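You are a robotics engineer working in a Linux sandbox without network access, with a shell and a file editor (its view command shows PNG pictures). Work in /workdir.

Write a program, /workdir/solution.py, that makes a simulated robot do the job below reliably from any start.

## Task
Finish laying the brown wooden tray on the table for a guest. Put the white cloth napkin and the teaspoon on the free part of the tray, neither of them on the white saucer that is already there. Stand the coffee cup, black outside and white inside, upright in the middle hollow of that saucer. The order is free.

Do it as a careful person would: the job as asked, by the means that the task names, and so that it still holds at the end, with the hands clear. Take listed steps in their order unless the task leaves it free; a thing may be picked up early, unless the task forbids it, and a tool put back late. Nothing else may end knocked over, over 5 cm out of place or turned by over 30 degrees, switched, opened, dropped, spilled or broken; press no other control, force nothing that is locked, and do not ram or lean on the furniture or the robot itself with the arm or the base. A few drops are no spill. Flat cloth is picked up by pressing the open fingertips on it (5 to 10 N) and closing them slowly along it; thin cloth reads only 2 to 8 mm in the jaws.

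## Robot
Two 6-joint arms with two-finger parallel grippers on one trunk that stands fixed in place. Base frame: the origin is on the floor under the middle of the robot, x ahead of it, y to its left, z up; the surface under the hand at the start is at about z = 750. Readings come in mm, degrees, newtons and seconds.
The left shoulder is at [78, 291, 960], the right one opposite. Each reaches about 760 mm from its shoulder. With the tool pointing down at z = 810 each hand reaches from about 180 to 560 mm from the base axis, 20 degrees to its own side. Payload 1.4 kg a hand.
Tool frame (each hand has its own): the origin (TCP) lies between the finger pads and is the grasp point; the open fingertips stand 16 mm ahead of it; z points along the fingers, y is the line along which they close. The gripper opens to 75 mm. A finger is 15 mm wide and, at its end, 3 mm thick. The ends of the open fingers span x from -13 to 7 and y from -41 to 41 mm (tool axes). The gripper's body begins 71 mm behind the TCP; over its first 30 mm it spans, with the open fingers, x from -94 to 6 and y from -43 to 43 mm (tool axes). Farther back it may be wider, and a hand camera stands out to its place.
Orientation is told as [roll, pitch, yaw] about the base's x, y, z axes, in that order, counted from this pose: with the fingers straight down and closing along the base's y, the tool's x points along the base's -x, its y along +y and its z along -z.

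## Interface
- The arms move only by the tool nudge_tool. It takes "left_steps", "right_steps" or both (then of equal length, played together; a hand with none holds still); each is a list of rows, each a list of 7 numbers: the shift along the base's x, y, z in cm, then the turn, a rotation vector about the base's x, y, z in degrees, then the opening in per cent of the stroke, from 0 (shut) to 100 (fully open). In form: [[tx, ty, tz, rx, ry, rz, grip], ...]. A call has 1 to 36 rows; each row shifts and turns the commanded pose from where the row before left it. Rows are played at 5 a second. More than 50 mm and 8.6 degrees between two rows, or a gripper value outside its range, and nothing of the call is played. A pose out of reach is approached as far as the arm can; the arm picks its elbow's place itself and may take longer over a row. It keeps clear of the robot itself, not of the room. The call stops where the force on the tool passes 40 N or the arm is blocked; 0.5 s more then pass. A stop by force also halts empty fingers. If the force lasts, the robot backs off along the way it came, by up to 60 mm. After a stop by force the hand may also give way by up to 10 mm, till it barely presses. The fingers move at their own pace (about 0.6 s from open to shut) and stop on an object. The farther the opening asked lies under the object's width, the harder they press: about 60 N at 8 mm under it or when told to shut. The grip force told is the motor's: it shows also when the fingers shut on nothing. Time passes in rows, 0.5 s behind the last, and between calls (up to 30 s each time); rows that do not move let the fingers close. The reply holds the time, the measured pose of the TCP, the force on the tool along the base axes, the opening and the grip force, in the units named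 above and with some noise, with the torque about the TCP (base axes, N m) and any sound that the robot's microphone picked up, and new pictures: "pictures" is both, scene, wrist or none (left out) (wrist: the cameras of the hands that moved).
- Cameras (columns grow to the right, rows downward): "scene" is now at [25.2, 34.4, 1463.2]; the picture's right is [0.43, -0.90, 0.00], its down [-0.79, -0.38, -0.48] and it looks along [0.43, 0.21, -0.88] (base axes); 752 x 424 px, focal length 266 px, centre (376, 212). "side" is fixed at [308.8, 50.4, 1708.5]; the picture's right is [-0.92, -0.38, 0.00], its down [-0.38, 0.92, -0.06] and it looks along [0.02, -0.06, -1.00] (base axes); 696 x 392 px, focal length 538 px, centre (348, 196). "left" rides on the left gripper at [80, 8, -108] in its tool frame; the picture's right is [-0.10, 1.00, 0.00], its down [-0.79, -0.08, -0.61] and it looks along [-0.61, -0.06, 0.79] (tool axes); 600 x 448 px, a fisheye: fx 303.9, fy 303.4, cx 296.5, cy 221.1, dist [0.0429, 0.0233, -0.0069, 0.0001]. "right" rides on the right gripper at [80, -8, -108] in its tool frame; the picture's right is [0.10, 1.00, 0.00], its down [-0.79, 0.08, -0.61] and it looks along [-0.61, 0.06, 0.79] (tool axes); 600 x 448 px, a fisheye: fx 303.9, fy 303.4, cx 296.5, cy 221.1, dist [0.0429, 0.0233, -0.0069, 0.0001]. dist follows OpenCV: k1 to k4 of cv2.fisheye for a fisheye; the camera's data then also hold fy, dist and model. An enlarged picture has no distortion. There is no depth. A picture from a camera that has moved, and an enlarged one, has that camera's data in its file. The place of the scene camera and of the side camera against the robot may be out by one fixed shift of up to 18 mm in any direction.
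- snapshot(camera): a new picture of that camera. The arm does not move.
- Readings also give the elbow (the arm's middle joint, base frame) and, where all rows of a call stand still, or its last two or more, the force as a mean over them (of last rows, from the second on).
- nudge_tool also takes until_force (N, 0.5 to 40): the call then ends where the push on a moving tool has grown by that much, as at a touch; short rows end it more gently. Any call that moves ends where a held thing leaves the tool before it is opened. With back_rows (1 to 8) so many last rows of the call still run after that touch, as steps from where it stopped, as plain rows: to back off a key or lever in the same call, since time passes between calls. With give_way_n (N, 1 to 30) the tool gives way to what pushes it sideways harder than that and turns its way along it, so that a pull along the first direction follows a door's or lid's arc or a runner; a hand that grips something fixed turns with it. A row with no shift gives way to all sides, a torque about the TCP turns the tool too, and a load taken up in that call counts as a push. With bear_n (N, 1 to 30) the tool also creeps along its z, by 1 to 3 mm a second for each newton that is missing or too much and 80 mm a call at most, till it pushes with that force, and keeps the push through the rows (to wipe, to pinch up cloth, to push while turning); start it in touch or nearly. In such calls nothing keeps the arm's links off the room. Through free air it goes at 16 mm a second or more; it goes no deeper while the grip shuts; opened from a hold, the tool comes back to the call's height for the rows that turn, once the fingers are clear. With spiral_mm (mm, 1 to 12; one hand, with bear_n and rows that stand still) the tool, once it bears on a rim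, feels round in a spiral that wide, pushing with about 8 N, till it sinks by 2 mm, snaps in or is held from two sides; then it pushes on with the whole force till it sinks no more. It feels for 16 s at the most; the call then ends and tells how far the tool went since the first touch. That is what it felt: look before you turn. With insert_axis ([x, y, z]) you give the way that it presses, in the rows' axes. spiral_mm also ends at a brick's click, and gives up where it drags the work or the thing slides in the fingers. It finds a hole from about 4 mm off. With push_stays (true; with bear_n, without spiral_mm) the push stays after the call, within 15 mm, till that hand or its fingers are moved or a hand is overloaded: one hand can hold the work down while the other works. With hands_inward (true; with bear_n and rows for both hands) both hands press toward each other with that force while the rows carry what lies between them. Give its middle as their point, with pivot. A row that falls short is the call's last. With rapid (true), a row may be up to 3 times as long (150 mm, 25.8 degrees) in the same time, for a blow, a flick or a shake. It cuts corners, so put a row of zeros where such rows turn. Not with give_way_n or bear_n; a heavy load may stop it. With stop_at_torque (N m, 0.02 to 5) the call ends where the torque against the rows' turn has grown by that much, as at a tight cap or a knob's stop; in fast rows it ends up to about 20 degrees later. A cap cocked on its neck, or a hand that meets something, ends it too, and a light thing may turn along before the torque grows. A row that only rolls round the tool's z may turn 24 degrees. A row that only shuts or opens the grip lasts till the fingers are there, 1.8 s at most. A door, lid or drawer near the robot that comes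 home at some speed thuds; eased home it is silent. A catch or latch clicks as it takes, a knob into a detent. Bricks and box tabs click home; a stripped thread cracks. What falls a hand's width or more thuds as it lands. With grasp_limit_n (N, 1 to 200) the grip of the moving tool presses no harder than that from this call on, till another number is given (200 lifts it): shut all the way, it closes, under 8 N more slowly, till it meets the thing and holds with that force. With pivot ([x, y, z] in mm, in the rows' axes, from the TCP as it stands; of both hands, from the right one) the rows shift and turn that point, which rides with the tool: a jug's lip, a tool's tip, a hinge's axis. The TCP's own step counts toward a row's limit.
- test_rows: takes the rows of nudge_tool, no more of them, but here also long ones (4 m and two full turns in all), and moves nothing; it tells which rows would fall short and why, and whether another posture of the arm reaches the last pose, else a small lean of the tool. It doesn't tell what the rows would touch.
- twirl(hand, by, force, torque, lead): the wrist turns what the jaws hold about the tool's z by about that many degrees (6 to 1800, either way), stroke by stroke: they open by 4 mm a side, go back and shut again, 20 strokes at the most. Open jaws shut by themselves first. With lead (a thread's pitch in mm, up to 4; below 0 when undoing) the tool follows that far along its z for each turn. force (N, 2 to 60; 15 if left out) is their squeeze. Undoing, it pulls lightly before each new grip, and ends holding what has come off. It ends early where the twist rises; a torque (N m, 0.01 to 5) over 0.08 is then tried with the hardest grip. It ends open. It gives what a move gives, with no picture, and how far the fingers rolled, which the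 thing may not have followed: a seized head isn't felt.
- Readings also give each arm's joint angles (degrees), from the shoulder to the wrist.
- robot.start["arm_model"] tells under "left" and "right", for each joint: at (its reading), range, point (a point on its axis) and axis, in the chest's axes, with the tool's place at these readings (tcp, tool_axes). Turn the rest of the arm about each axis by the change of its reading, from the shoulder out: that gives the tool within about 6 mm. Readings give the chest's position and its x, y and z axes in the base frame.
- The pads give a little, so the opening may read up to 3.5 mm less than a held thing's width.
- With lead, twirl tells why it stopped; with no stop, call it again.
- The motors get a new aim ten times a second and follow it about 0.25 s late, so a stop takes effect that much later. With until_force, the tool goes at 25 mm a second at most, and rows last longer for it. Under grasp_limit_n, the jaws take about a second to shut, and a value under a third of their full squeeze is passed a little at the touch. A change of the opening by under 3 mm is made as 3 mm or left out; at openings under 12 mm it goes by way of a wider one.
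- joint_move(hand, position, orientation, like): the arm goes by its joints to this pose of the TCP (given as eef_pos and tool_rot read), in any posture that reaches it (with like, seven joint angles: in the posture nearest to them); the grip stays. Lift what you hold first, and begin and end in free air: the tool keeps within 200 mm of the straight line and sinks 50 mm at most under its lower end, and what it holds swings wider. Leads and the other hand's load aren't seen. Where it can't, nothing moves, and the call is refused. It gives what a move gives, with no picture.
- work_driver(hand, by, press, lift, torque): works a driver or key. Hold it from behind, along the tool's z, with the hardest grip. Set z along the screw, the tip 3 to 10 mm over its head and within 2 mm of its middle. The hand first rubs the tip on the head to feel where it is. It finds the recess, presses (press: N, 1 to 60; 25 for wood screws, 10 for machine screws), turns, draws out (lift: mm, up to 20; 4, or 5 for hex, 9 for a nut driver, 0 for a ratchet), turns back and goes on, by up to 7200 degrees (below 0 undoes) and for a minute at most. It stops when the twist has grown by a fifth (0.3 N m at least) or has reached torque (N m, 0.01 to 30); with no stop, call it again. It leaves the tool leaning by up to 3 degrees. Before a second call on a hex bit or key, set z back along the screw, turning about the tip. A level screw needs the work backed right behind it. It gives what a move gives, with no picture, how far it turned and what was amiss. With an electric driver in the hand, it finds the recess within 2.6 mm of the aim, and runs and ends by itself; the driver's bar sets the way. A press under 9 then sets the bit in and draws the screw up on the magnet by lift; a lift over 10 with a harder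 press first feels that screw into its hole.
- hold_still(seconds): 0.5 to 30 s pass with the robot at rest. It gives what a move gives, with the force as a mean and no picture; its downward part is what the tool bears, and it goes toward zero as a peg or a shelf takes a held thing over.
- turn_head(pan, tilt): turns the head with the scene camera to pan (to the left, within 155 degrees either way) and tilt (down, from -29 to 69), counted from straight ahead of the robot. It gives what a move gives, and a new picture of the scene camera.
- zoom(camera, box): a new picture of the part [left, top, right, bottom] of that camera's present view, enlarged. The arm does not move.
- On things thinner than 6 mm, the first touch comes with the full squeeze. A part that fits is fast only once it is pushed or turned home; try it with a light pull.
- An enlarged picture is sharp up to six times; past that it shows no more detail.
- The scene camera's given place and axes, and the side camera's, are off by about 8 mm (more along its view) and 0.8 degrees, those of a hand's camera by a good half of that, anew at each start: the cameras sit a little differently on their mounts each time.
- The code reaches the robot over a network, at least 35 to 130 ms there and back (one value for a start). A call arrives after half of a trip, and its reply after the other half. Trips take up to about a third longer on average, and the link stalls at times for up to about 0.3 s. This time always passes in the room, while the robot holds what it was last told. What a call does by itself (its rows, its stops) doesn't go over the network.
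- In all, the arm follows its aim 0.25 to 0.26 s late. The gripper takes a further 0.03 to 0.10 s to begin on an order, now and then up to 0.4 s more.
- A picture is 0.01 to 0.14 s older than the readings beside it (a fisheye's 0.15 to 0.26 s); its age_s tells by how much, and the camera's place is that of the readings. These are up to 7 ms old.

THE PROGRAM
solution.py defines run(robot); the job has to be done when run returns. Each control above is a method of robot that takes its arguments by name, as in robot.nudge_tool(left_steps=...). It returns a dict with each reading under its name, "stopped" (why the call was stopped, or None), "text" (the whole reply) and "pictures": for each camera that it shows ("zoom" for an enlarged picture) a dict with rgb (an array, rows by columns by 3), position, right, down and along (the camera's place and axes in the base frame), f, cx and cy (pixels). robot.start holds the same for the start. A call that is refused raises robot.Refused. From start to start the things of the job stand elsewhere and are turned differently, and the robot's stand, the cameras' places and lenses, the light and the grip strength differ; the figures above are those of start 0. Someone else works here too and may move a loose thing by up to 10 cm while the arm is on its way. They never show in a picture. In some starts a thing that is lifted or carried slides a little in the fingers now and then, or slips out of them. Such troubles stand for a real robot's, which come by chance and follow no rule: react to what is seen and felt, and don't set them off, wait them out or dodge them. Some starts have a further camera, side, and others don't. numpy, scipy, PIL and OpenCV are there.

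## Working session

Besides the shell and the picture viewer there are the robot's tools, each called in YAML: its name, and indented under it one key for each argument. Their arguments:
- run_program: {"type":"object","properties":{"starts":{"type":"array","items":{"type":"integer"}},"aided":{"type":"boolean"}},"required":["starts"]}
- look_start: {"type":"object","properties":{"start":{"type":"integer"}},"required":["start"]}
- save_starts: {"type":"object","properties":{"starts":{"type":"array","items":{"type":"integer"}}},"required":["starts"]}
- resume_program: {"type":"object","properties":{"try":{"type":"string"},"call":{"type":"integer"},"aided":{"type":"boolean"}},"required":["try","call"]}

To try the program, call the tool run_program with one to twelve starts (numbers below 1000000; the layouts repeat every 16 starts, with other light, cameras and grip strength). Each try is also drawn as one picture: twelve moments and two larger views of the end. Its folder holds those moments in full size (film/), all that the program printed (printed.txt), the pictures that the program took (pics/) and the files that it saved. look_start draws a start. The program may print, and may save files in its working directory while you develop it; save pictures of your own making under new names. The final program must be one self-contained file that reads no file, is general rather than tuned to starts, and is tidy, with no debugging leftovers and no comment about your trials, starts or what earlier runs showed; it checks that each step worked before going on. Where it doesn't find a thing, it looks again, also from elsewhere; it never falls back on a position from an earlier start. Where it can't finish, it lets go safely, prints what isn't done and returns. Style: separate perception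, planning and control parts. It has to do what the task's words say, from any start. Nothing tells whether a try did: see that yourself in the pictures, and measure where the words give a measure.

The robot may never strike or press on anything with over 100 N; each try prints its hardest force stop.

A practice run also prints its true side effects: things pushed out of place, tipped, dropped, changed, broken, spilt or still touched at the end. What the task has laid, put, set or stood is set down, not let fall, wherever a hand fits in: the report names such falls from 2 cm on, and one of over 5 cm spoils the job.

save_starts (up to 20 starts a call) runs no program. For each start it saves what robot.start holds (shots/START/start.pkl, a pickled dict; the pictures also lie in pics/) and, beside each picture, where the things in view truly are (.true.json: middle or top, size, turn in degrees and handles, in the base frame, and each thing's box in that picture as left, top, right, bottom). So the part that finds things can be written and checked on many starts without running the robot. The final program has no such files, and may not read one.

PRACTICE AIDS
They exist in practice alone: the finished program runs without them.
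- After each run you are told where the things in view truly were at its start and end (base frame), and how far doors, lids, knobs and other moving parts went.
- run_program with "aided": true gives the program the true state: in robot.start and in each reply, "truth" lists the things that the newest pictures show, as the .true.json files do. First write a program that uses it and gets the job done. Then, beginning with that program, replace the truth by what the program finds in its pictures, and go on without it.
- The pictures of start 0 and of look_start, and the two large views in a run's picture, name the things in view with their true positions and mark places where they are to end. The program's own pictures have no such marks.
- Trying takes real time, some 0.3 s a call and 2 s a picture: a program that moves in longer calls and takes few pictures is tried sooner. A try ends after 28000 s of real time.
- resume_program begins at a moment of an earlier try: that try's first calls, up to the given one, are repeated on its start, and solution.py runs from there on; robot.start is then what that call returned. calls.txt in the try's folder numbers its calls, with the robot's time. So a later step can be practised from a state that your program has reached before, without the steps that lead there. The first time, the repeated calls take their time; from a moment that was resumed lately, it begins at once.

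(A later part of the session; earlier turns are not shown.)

```bash
cd /workdir && cat dev/t2.py dev/t3.py dev/t5.py dev/showlog.py dev/tile.py dev/reach2.py dev/e2.py; ls runs/008_start3 runs/008_start3/pics | head -50; cat runs/008_start3/printed.txt
```

```text
import sys,pickle; sys.path.insert(0,'dev')
from vis import *; from tile import tile
np.set_printoptions(precision=2,suppress=True,linewidth=150)
RUNS=['005_start1','006_start2','006_start4','006_start5','006_start9','006_start14']
def truth(r): return {t['name']+('T' if 'top' in t and t['name']=='saucer' else ''):t for t in r['truth']}
def find(v,tone,z,outline,yaws,res=3,soft=.12,blur=3):
    G=grid(150,-450,int(700/res),int(950/res),res,z); uv=v.project(G)
    f=sample(cv2.GaussianBlur(tones(v.rgb)[tone],(0,0),.8),uv); s,a=match_shape(f,inside(v,uv),res,outline,yaws,soft,blur)
    i=np.unravel_index(s.argmax(),s.shape); s2=s.copy(); s2[np.linalg.norm(G-G[i],axis=-1)<40]=0
    return G[i],a[i],s[i],s2.max()
M0=np.array([304,220,763,26, 75.5,775, 49.5,816.5])
def curves(M,o):
    return [('red',rrect([o[0],o[1],M[2]],o[2],M[0],M[1],M[3]),1.0),('pale',circle([o[3],o[4],M[5]],M[4]),2.0),('pale',circle([o[5],o[6],M[7]],M[6]),2.5)]
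data=[]
for run in RUNS:
    L=pickle.load(open(f'runs/{run}/log.pkl','rb')); T=truth(L[1][1])
    V=[View(r['pictures']['zoom']) for t,r in L if t.startswith('z_')]
    tr=find(V[0],'red',764,rrect([0,0,0],0,306,222,27),np.arange(0,180,2)); sa=find(V[0],'pale',775,circle([0,0,0],77.5),[0]); cu=find(V[0],'pale',817,circle([0,0,0],52),[0])
    y=np.radians(T['coffee cup']['yaw']); c=np.array(T['coffee cup']['centre'][:2])-14.5*np.array([np.cos(y),np.sin(y)])
    ot=np.r_[T['tray']['top'][:2],46,T['saucerT']['top'][:2],c]
    o=np.r_[tr[0][:2],tr[1],sa[0][:2],cu[0][:2]]
    print(run,o-ot,np.array([tr[2:],sa[2:],cu[2:]]).ravel())
    F=[tones(v.rgb) for v in V[1:]]; V=V[1:]
    x=np.zeros(6)
    for reach in (8,4,2):
        E=[[trace(v.nudged(x),f[t],P,tube,reach) for t,P,tube in curves(M0,o)] for v,f in zip(V,F)]
        def res(p,M=M0,o=None,V=V,E=E):
            xx=np.r_[0,0,p[0],p[1],p[2],0] if o is None else p; oo=p[3:] if o is None else o; out=[]
            C=curves(M,oo)
            for v,Ev in zip(V,E):
                vv=v.nudged(xx)
                for (t,P,tube),(e,n,st,sc) in zip(C,Ev):
                    ok=st>.06
                    if ok.sum()>5: out.append((((silhouette(vv,P,tube)[0]-e)*n).sum(1)/sc)[ok])
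            return np.concatenate(out)
        r=least_squares(res,np.r_[x[2:5],o],loss='cauchy',f_scale=reach/6); x[2:5]=r.x[:3]; o=r.x[3:]
    print('   cam',x,'obj',o-ot,'mad',np.median(abs(r.fun)),len(r.fun))
    data.append((res,x.copy(),o.copy(),ot))
def allres(p):
    M=p[:8]; out=[]
    for k,(res,x,o,ot) in enumerate(data):
        q=p[8+13*k:8+13*k+13]; out+=[res(q[:6],M,q[6:]),(q[6:]-ot)*np.array([1,1,1,1,1,1,1]),q[:3]/30,q[3:6]/2]
    return np.concatenate(out+[(M-M0)*.2])
p0=np.concatenate([M0]+[np.r_[x[:2]+(ot-o)[:2],x[2:],ot] for res,x,o,ot in data])
r=least_squares(allres,p0,max_nfev=8); r=least_squares(allres,r.x,loss='soft_l1',f_scale=.4,max_nfev=12)
print(r.x[:8],np.median(abs(r.fun)))
cal={}
for k,run in enumerate(RUNS): q=r.x[8+13*k:8+13*k+13]; print(run,q[:6],q[6:]-data[k][3]); cal[run]=q
pickle.dump(cal,open('dev/cal.pkl','wb'))
import sys,pickle,time; sys.path.insert(0,'dev')
from reg import *; from kin import *; from tile import tile
np.set_printoptions(precision=1,suppress=True,linewidth=170,sign=' ')
cal=pickle.load(open('dev/cal.pkl','rb'))
for run in cal:
    L=pickle.load(open(f'runs/{run}/log.pkl','rb'))
    M=Map([View(r['pictures']['zoom']).nudged(cal[run][:6]) for t,r in L if t.startswith('z_')]); print(run)
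    for t,r in L:
        for h in ('left','right'):
            if h in r.get('pictures',{}) and t!='start':
                v=View(r['pictures'][h]); tcp=np.array(r[h+'_eef_pos']); t0=time.time()
                o=register(M,v,r[h+'_finger_gap'],tcp)
                if o is None: print('  ',t,'fail'); continue
                R=o[0].axes@v.axes.T; dp=o[0].pos+R@(tcp-v.pos)-tcp
                Rt=rpy2R(r[h+'_tool_rot']); w=Rot.from_matrix(R).as_rotvec(degrees=True)
                print(f'   {t:9s}',dp,w,'tool',Rt.T@dp,Rt.T@w,f'{o[1]:.2f} {o[2]}/{o[3]}',o[4][:3].max().round(1),o[4][3:].max().round(2))
import pickle,sys,cv2; sys.path.insert(0,'dev')
from vis import *; from kin import *; from tile import tile
np.set_printoptions(precision=1,suppress=True,linewidth=170)
def model(m):
    P=np.array([[m[0],37.5,-20],[m[1],37.5,16],[m[2],37.5,16],[m[2],m[3],16],[m[4],m[5],-8],[m[6],m[7],-28]])
    t=np.concatenate([np.linspace(i+.1,i+.9,n) for i,n in enumerate((12,5,2,10,8))]); i=t.astype(int); f=(t-i)[:,None]
    Q=P[i]*(1-f)+P[i+1]*f; T=P[i+1]-P[i]; T/=np.linalg.norm(T,axis=1,keepdims=True)
    return np.vstack([Q,Q*[1,-1,1]]),np.vstack([T,-T*[1,-1,1]])
def outl(v,m):
    Q,T=model(m); uv=v.project(Q); d=v.project(Q+T*.5)-uv; d/=np.linalg.norm(d,axis=1,keepdims=True)
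    return uv,np.stack([d[:,1],-d[:,0]],1)
m=np.array([-42,-8,7,40,0,48,-6,60.])
D=[]
for s in range(56):
    d=pickle.load(open(f'shots/{s}/start.pkl','rb'))
    for h in ('left','right'):
        v=View(d['pictures'][h]); R=rpy2R(d[h+'_tool_rot']); t=np.array(d[h+'_eef_pos'])
        v=v.placed(R.T@(v.pos-t),R.T@v.axes); T=tones(v.rgb); D.append([v,T['lum']-.5*T['pale'],np.zeros(3),0])
def coarse(v,f,m):
    f=cv2.GaussianBlur(f,(0,0),1.5); gy,gx=np.gradient(f); n=np.sqrt(gx**2+gy**2+.03**2); g=np.dstack([gx/n,gy/n])
    Q,_=model(m); uv,N=outl(v,m); a=np.arange(-12,12.1,1.); X=np.stack(np.meshgrid(a,a,a),-1).reshape(-1,3)
    sc=(sample(g,v.project(Q[None]-X[:,None]))*N).sum(-1).mean(1); return X[sc.argmax()],sc.max()
for it in range(3):
    for d in D: d[2],d[3]=coarse(d[0],d[1],m)
    for reach in (5,3):
        E=[]
        for v,f,x,sc in D:
            uv,n=outl(v.placed(v.pos+x,v.axes),m); t=np.arange(-reach-3,reach+3.1,.25)
            g=ndimage.gaussian_filter1d(sample(np.exp(f),uv[:,None]+n[:,None]*t[None,:,None]),3,axis=1,order=1)[:,12:-12]
            E.append((uv+n*t[12:-12][g.argmax(1)][:,None],n))
        r1=lambda k,x,m:((outl(D[k][0].placed(D[k][0].pos+x,D[k][0].axes),m)[0]-E[k][0])*E[k][1]).sum(1)
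        for _ in range(3):
            for k,d in enumerate(D): d[2]=least_squares(lambda x:r1(k,x,m),d[2],loss='cauchy',f_scale=.5).x
            mean=np.median([d[2] for d in D],0)
            for d in D: d[2]=d[2]-mean
            m0=m.copy(); r=least_squares(lambda mm:np.concatenate([r1(k,d[2],mm) for k,d in enumerate(D)]+[(mm-m0)*.3]),m,loss='cauchy',f_scale=.7); m=r.x
    X=np.array([d[2] for d in D]); print(m,mean,np.median(abs(r.fun)).round(2),X.std(0),abs(X).max(0),np.sort([d[3] for d in D]).round(2)[[0,1,2,5,20,56]]*100)
import sys,pickle; sys.path.insert(0,'dev')
from tile import *
L=pickle.load(open(sys.argv[1]+'/log.pkl','rb')); tags=sys.argv[4:]
ims=[];lab=[]
for t,r in L:
    for c,p in r.get('pictures',{}).items():
        if t!='start' and (not tags or any(t.startswith(x) for x in tags)): ims.append(p['rgb'][:,:,::-1]);lab.append(t)
tile(ims,'dev/t.png',int(sys.argv[2]),float(sys.argv[3]),lab)
import sys,cv2,numpy as np,os
def tile(ims,out,cols=2,sc=1.0,labels=None):
    h=max(i.shape[0] for i in ims);w=max(i.shape[1] for i in ims)
    rows=(len(ims)+cols-1)//cols
    M=np.zeros((rows*h,cols*w,3),np.uint8)
    for k,i in enumerate(ims):
        i=i.copy()
        if i.ndim==2: i=cv2.cvtColor(i,cv2.COLOR_GRAY2BGR)
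        if labels: cv2.putText(i,str(labels[k]),(5,22),0,.7,(0,0,255),2)
        M[k//cols*h:k//cols*h+i.shape[0],k%cols*w:k%cols*w+i.shape[1]]=i
    cv2.imwrite(out,M if sc==1 else cv2.resize(M,None,fx=sc,fy=sc,interpolation=cv2.INTER_AREA))
if __name__=='__main__':
    out,cols,sc=sys.argv[1],int(sys.argv[2]),float(sys.argv[3]); fs=sys.argv[4:]
    tile([cv2.imread(f) for f in fs],out,cols,sc,[os.path.basename(f)[:-4] for f in fs])
import pickle,sys; sys.path.insert(0,'dev')
from kin import *
np.set_printoptions(precision=0,suppress=True)
d=pickle.load(open('shots/0/start.pkl','rb'))
K=Kin(d,'left')
def grasp(c,phi,tilt,side,slope=5):
    n=np.array([np.cos(phi),np.sin(phi),0]); t=np.array([-n[1],n[0],0])*side
    down=np.array([0,0,-1.])*np.cos(np.radians(slope))-n*np.sin(np.radians(slope))
    z=down*np.cos(tilt)+t*np.sin(tilt); x=-t*np.cos(tilt)+down*np.sin(tilt); y=np.cross(z,x)
    return c+49*n,np.stack([x,y,z],1)
for tilt in (0,10,20,25,30,35,40,45,50):
    out=[]
    for ph in (90,105,120,135,150,165,180):
        best=None
        for r in range(500,780,5):
            p,R=grasp(np.array([60+r,300,820.]),np.radians(ph),np.radians(tilt),-1)
            q,e=K.ik(p,R,best[1] if best else [0,60,50,70,90,0])
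            if e<1 and q[2]>15: best=(r,q)
            elif best: break
        out.append(best)
    b=max([o for o in out if o],key=lambda o:o[0])
    print(tilt,[o and o[0] for o in out],b[1])
def run(robot):
    try: main(robot)
    finally: dump()
def main(robot):
    D=Dev(robot); D.park()
    r=rec('head',robot.turn_head(pan=3,tilt=58)); sc=r['pictures']['scene']; T=truth(r)
    rec('z_all',zoom_at(robot,'scene',sc,[480,30,750],400))
    for c in ([620,230],[620,-180],[330,170],[330,-170]):
        rec('z_tile',zoom_at(robot,'scene',sc,c+[750],200))
    sp=np.array(T['teaspoon']['handles'][0]); cup=np.array(T['coffee cup']['centre']); tr=np.array(T['tray']['top']); sa=np.array(T['saucerT']['top']); nap=np.array(T['cloth napkin']['centre'])
    cup=cup-14.5*np.array([np.cos(np.radians(T['coffee cup']['yaw'])),np.sin(np.radians(T['coffee cup']['yaw'])),0])
    K=dict(pictures='wrist',still=2)
    b=bearing('left',sp); y=b+wrap(T['teaspoon']['yaw']-b,180)
    D.go('left',[sp[0],sp[1],900],orient(y),tag='spoon_hi',**K)
    D.go('left',[sp[0],sp[1],810],g=40,tag='spoon_lo',**K)
    D.go('left',[sp[0],sp[1],900],g=100)
    p,R=cup_grasp(np.array([cup[0],cup[1],815]),np.radians(bearing('left',cup)+120),np.radians(35),-1)
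    D.go('left',p+[-30,0,90],R,tag='cup_hi',**K)
    D.go('left',p+[-10,0,45],R,g=50,tag='cup_lo',**K)
    D.go('left',p+[-30,0,90],R,g=0)
    p,R=cup_grasp(np.array([sa[0],sa[1],850]),np.radians(bearing('left',sa)+120),np.radians(45),-1)
    D.go('left',p,R,tag='saucer',**K)
    D.go('left',[300,300,950],orient(0),g=100)
    D.go('right',[nap[0],nap[1],900],orient(46),tag='nap_hi',**K)
    D.go('right',[nap[0],nap[1],810],tag='nap_lo',**K)
    D.go('right',[tr[0]-56,tr[1]-58,850],orient(-44,10,20),g=0,tag='tray',**K)
runs/008_start3:
calls.txt
film
film.png
log.pkl
pics
printed.txt
solution.py

runs/008_start3/pics:
000_left.json
000_left.png
000_right.json
000_right.png
000_scene.json
000_scene.png
000_side.json
000_side.png
002_scene.json
002_scene.png
003_zoom.json
003_zoom.png
004_zoom.json
004_zoom.png
005_zoom.json
005_zoom.png
006_zoom.json
006_zoom.png
007_zoom.json
007_zoom.png
011_left.json
011_left.png
012_side.json
012_side.png
016_left.json
016_left.png
017_left.json
017_left.png
018_left.json
018_left.png
020_left.json
020_left.png
022_side.json
022_side.png
023_left.json
023_left.png
024_side.json
024_side.png
025_left.json
025_left.png
loc [ 3.8 -0.2 -5.3] [ 1.1 -0.6 -0.7] 250 753
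q_down [318.4  10.4 776.1] lag [ 1.  -2.8  4.9] [2.0, -2.7, 1.1]
q_down [318.3  11.2 766.8] lag [ 0.9 -2.   4.6] [0.2, -0.4, 1.9]
q_down [318.3  10.7 759.7] lag [ 0.9 -2.5  6.5] [-1.0, 2.1, 3.7]
t=22.4 p=[311.8, 14.5, 765.0] rot=[-0.1, -0.9, -127.1] F=[-0.4, 0.5, 3.7] gap=6.1 gf=52.1 stop=None
    teaspoon [303.0, -1.0, 757.0] -126.0 11 [747.0, 767.0] 
    teaspoon [304.0, -2.0, 819.0] -126.0 11 [809.0, 829.0] 
loc [ 6.1  6.8 -7.6] [ 2.1 -1.3 -0.4] 494 745
    teaspoon [458.0, -140.0, 825.0] 48.0 9 [815.0, 835.0] 
q_down [ 442.2 -156.8  781. ] lag [ 1.6 -0.2  6.4] [-0.7, 0.9, 0.4]
q_down [ 441.9 -156.7  775.4] lag [ 1.3 -0.1  9.8] [0.1, 0.3, 1.9]
q_down [ 443.3 -158.3  768.3] lag [ 2.7 -1.7 11.7] [-1.0, 0.9, 2.8]
    teaspoon [458.0, -148.0, 763.0] 48.0 9 [753.0, 773.0] 
    teaspoon [458.0, -148.0, 761.0] 49.0 13 [751.0, 772.0] 
    teaspoon [458.0, -148.0, 761.0] 49.0 13 [751.0, 772.0] 
goal [ 442.147 -156.265  754.   ]
loc [ 5.4  3.1 -0. ] [ 1.6 -0.4 -0.2] 400 1002
    coffee cup [532.0, 114.0, 784.0] 35.0 0 [750.0, 819.0] [520.1 105.7]
p_shut [514.5 153.6 810.4] t=56.9 p=[509.1, 150.5, 810.4] rot=[-9.8, -44.8, 14.3] F=[-2.2, -0.4, 3.4] gap=6.8 gf=52.3 stop=None
    coffee cup [530.0, 112.0, 785.0] 31.0 1 [749.0, 822.0] [517.6 104.5]
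[ 0.9  0.1 46.2] t=60.1 p=[509.6, 151.4, 857.2] rot=[-4.9, -39.6, 10.6] F=[-3.2, 0.8, -5.3] gap=6.8 gf=52.2 stop=None
    coffee cup [527.0, 114.0, 826.0] 30.0 6 [785.0, 867.0] [514.4 106.8]
    coffee cup [582.0, -123.0, 810.0] 13.0 5 [770.0, 850.0] [ 567.9 -126.3]
    coffee cup [586.0, -130.0, 798.0] 13.0 4 [759.0, 836.0] [ 571.9 -133.3]
    coffee cup [586.0, -130.0, 798.0] 13.0 4 [759.0, 836.0] [ 571.9 -133.3]
    coffee cup [586.0, -130.0, 798.0] 13.0 4 [759.0, 836.0] [ 571.9 -133.3]
q_down [589.  -94.  828.8] lag [-16.3  17.5 -22. ] [-0.5, 1.6, 0.1]
    coffee cup [593.0, -136.0, 797.0] 13.0 3 [759.0, 835.0] [ 578.9 -139.3]
q_down [591.3 -96.1 828.1] lag [-14.   15.4 -13.7] [6.4, -5.7, 2.2]
    coffee cup [596.0, -139.0, 797.0] 14.0 2 [760.0, 835.0] [ 581.9 -142.5]
q_down [590.7 -96.2 826.9] lag [-14.6  15.3  -5.9] [2.3, -1.2, 2.6]
    coffee cup [596.0, -139.0, 797.0] 14.0 2 [760.0, 835.0] [ 581.9 -142.5]
p_open [589.7 -94.8 821.8] t=76.9 p=[584.3, -97.9, 821.8] rot=[-8.6, -43.5, -4.1] F=[3.3, -2.7, 0.6] gap=33.8 gf=0.0 stop=None
    coffee cup [593.0, -138.0, 796.0] 14.0 0 [761.0, 830.0] [ 578.9 -141.5]
    coffee cup [593.0, -138.0, 796.0] 14.0 0 [761.0, 830.0] [ 578.9 -141.5]
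[ 576. -136.  761.]
```

```bash
cd /workdir && python3 -c "
import pickle,json
s=pickle.load(open('shots/0/start.pkl','rb'))
for k,v in s.items():
    if k not in('pictures','text'): print(k,json.dumps(v)[:1500])
for k,v in s['pictures'].items(): print(k,{a:b for a,b in v.items() if a!='rgb'})
"; cat shots/0/pics/000_scene.true.json
```

```text
stopped null
time 0.0
left_eef_pos [288.6, 168.8, 1014.5]
left_tool_rot [0.3, -0.2, -0.1]
left_contact_force [-0.4, -0.1, -0.4]
left_ft_torque [0.02, 0.02, -0.01]
left_finger_gap 75.0
left_grip_force 0.1
left_joint angles [25.9, 7.0, 0.0, 89.2, 83.7, 90.4, 25.8]
left_elbow [107.1, 277.0, 1222.1]
right_eef_pos [264.2, -68.8, 968.5]
right_tool_rot [-0.5, -0.2, 0.3]
right_contact_force [-0.3, 0.1, -0.5]
right_ft_torque [0.03, -0.02, 0.03]
right_finger_gap 75.0
right_grip_force 0.0
right_joint angles [43.2, 14.9, 0.0, 90.2, 75.1, 90.5, 42.9]
right_elbow [124.0, -240.0, 1215.1]
chest position [0.0, 0.1, 959.9]
chest axes [[1.0, 0.0002, 0.0], [-0.0002, 1.0, 0.0], [0.0, 0.0, 1.0]]
head pan, tilt [25.7, 61.2]
arm_model {"left": {"at": [25.9, 7.03, 0.0, 89.19, 83.7, 90.37, 25.79], "range": [[-148.0, 173.0], [-88.0, 118.0], [0.0, 0.0], [2.0, 175.0], [-88.0, 88.0], [2.0, 178.0], [-118.0, 118.0]], "point": [[60.0, 300.0, -40.9], [78.0, 291.2, 0.0], [78.0, 291.2, 0.0], [107.0, 277.1, 262.0], [332.0, 167.9, 295.1], [367.6, 150.6, 221.2], [332.2, 168.1, 185.8]], "axis": [[0.0, 0.0, -1.0], [0.4369, 0.8995, 0.0], [0.0, 0.0, 0.0], [0.4369, 0.8995, 0.0], [0.4369, 0.8995, 0.0], [0.8995, -0.4369, 0.0013], [-0.004, -0.0052, 1.0]], "slides": [false, false, false, false, false, false, false], "tcp": [288.7, 168.8, 54.6], "tool_axes": [[-1.0, 0.0021, -0.004], [0.002, 1.0, 0.0052], [0.004, 0.0052, -1.0]]}, "right": {"at": [43.21, 14.92, 0.0, 90.22, 75.06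, 90.45, 42.92], "range": [[-148.0, 173.0], [-88.0, 118.0], [0.0, 0.0], [2.0, 175.0], [-88.0, 88.0], [2.0, 178.0], [-118.0, 118.0]], "point": [[60.0, -300.0, -40.9], [74.6, -286.3, 0.0], [74.6, -286.3, 0.0], [124.1, -239.8, 255.1], [307.9, -67.1, 249.0], [336.5, -40.2, 174.9], [307.8, -67.6, 139.7]], "axis": [[0.0, 0.0, 1.0], [-0.6847, 0.7288, 0.0], [0.0, 0.0, 0.0], [-0.6847, 0.7288, 0.0], [-0.6847, 0.7288, 0.0], [-0.7288, -0.6847, 0.0035], [0.0029, -0.0081, -1.0]], "slides": [false, false, false, false, false, false, false], "tcp": [264.2, -68.9, 8.6], "tool_axes": [[-1.0, -0.0051, -0.0028], [-0.005, 1.0, -0.0081], [0.0029, -0.0081, -1.0]]}}
scene {'position': array([  25.2,   34.4, 1463.2]), 'right': array([ 0.4346, -0.9006,  0.    ]), 'down': array([-0.7889, -0.3807, -0.4825]), 'along': array([ 0.4345,  0.2097, -0.8759]), 'f': 265.9, 'cx': 376.0, 'cy': 212.0, 'age_s': 0.034}
right {'position': array([ 184.6,  -75.9, 1076.1]), 'right': array([-0.1025,  0.9947, -0.0094]), 'down': array([0.7842, 0.0866, 0.6144]), 'along': array([ 0.6119,  0.0556, -0.7889]), 'f': 303.9, 'cx': 296.5, 'cy': 221.1, 'fy': 303.4, 'dist': array([ 0.0429,  0.0233, -0.0069,  0.0001]), 'model': 'fisheye', 'age_s': 0.25}
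left {'position': array([ 208.5,  176.9, 1122.3]), 'right': array([0.0993, 0.995 , 0.0047]), 'down': array([ 0.7839, -0.0811,  0.6155]), 'along': array([ 0.6129, -0.0574, -0.7881]), 'f': 303.9, 'cx': 296.5, 'cy': 221.1, 'fy': 303.4, 'dist': array([ 0.0429,  0.0233, -0.0069,  0.0001]), 'model': 'fisheye', 'age_s': 0.189}
side {'position': array([ 308.8,   50.4, 1708.5]), 'right': array([-0.9233, -0.3841,  0.    ]), 'down': array([-0.3834,  0.9216, -0.0602]), 'along': array([ 0.0231, -0.0556, -0.9982]), 'f': 538.5, 'cx': 348.0, 'cy': 196.0, 'age_s': 0.018}
{"time_s": 0.0, "things": [{"name": "cloth napkin", "centre": [287.0, -14.0, 752.0], "corners": [[284.0, -91.0, 753.0], [365.0, -15.0, 755.0], [295.0, 65.0, 751.0], [210.0, -15.0, 761.0]], "top_z": 761.0, "own_corners": [[295.0, 65.0, 751.0], [281.0, 58.0, 753.0], [286.0, 57.0, 753.0], [290.0, 59.0, 755.0]], "lies_open": 0.28, "box": [407, 249, 460, 300]}, {"name": "tray", "top": [448.0, -96.0, 754.0], "size": [278.0, 194.0], "yaw": -134.0}, {"name": "teaspoon", "centre": [278.0, 87.0, 757.0], "size": [140.0, 29.0, 14.0], "yaw": 39.0, "tilt": 0, "foot_top_z": [750.0, 764.0], "handles": [[263.0, 75.0, 757.0]], "box": [388, 237, 406, 286]}, {"name": "coffee cup", "centre": [544.0, 245.0, 784.0], "size": [133.0, 104.0, 69.0], "yaw": 5.0, "tilt": 0, "foot_top_z": [750.0, 819.0]}, {"name": "saucer", "top": [505.0, -65.0, 761.0], "size": [60.0, 60.0], "yaw": -135.0}, {"name": "wooden tray", "centre": [448.0, -96.0, 757.0], "size": [306.0, 222.0, 15.0], "yaw": -134.0, "tilt": 0, "foot_top_z": [750.0, 765.0], "box": [426, 186, 542, 297]}, {"name": "saucer", "centre": [505.0, -65.0, 765.0], "size": [155.0, 155.0, 23.0], "yaw": -135.0, "tilt": 0, "foot_top_z": [754.0, 777.0], "box": [449, 191, 494, 235]}]}
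```

```bash
cd /workdir && python3 dev/showlog.py runs/008_start3 4 0.66 && cat runs/008_start3/calls.txt | head -70 | cut -c1-150
```

```text
1 2.6 s nudge_tool
2 4.0 s turn_head
3 4.1 s zoom
4 4.2 s zoom
5 4.4 s zoom
6 4.5 s zoom
7 4.7 s zoom
8 11.0 s nudge_tool
9 11.9 s nudge_tool
10 12.0 s snapshot
11 14.0 s snapshot
12 15.4 s nudge_tool
13 16.3 s nudge_tool
14 17.5 s nudge_tool
15 18.7 s nudge_tool
16 19.9 s nudge_tool
17 21.0 s nudge_tool
18 22.4 s nudge_tool
19 22.6 s snapshot
20 24.4 s nudge_tool
21 24.5 s snapshot
22 30.3 s nudge_tool
23 31.1 s nudge_tool
24 31.2 s snapshot
25 33.1 s snapshot
26 34.4 s nudge_tool
27 35.2 s nudge_tool
28 36.1 s nudge_tool
29 37.3 s nudge_tool
30 38.5 s nudge_tool
31 39.8 s nudge_tool
32 39.9 s snapshot
33 41.4 s nudge_tool
34 41.5 s snapshot
35 43.8 s nudge_tool
36 43.9 s snapshot
37 44.0 s snapshot
38 46.3 s nudge_tool
39 47.1 s nudge_tool
40 47.2 s snapshot
41 49.3 s snapshot
42 50.4 s nudge_tool
43 51.2 s nudge_tool
44 52.5 s nudge_tool
45 53.3 s nudge_tool
46 54.1 s nudge_tool
47 54.2 s snapshot
48 54.4 s snapshot
49 56.9 s nudge_tool
50 57.0 s snapshot
51 58.6 s nudge_tool
52 60.1 s nudge_tool
53 60.2 s snapshot
54 62.9 s nudge_tool
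55 64.0 s nudge_tool
56 64.1 s snapshot
57 64.3 s snapshot
58 64.4 s zoom
59 65.9 s nudge_tool
60 66.0 s snapshot
61 66.9 s nudge_tool
62 67.0 s snapshot
63 67.2 s snapshot
64 68.0 s nudge_tool
65 68.1 s snapshot
66 68.2 s snapshot
67 69.1 s nudge_tool
68 69.2 s snapshot
69 70.6 s nudge_tool
70 70.8 s snapshot
```

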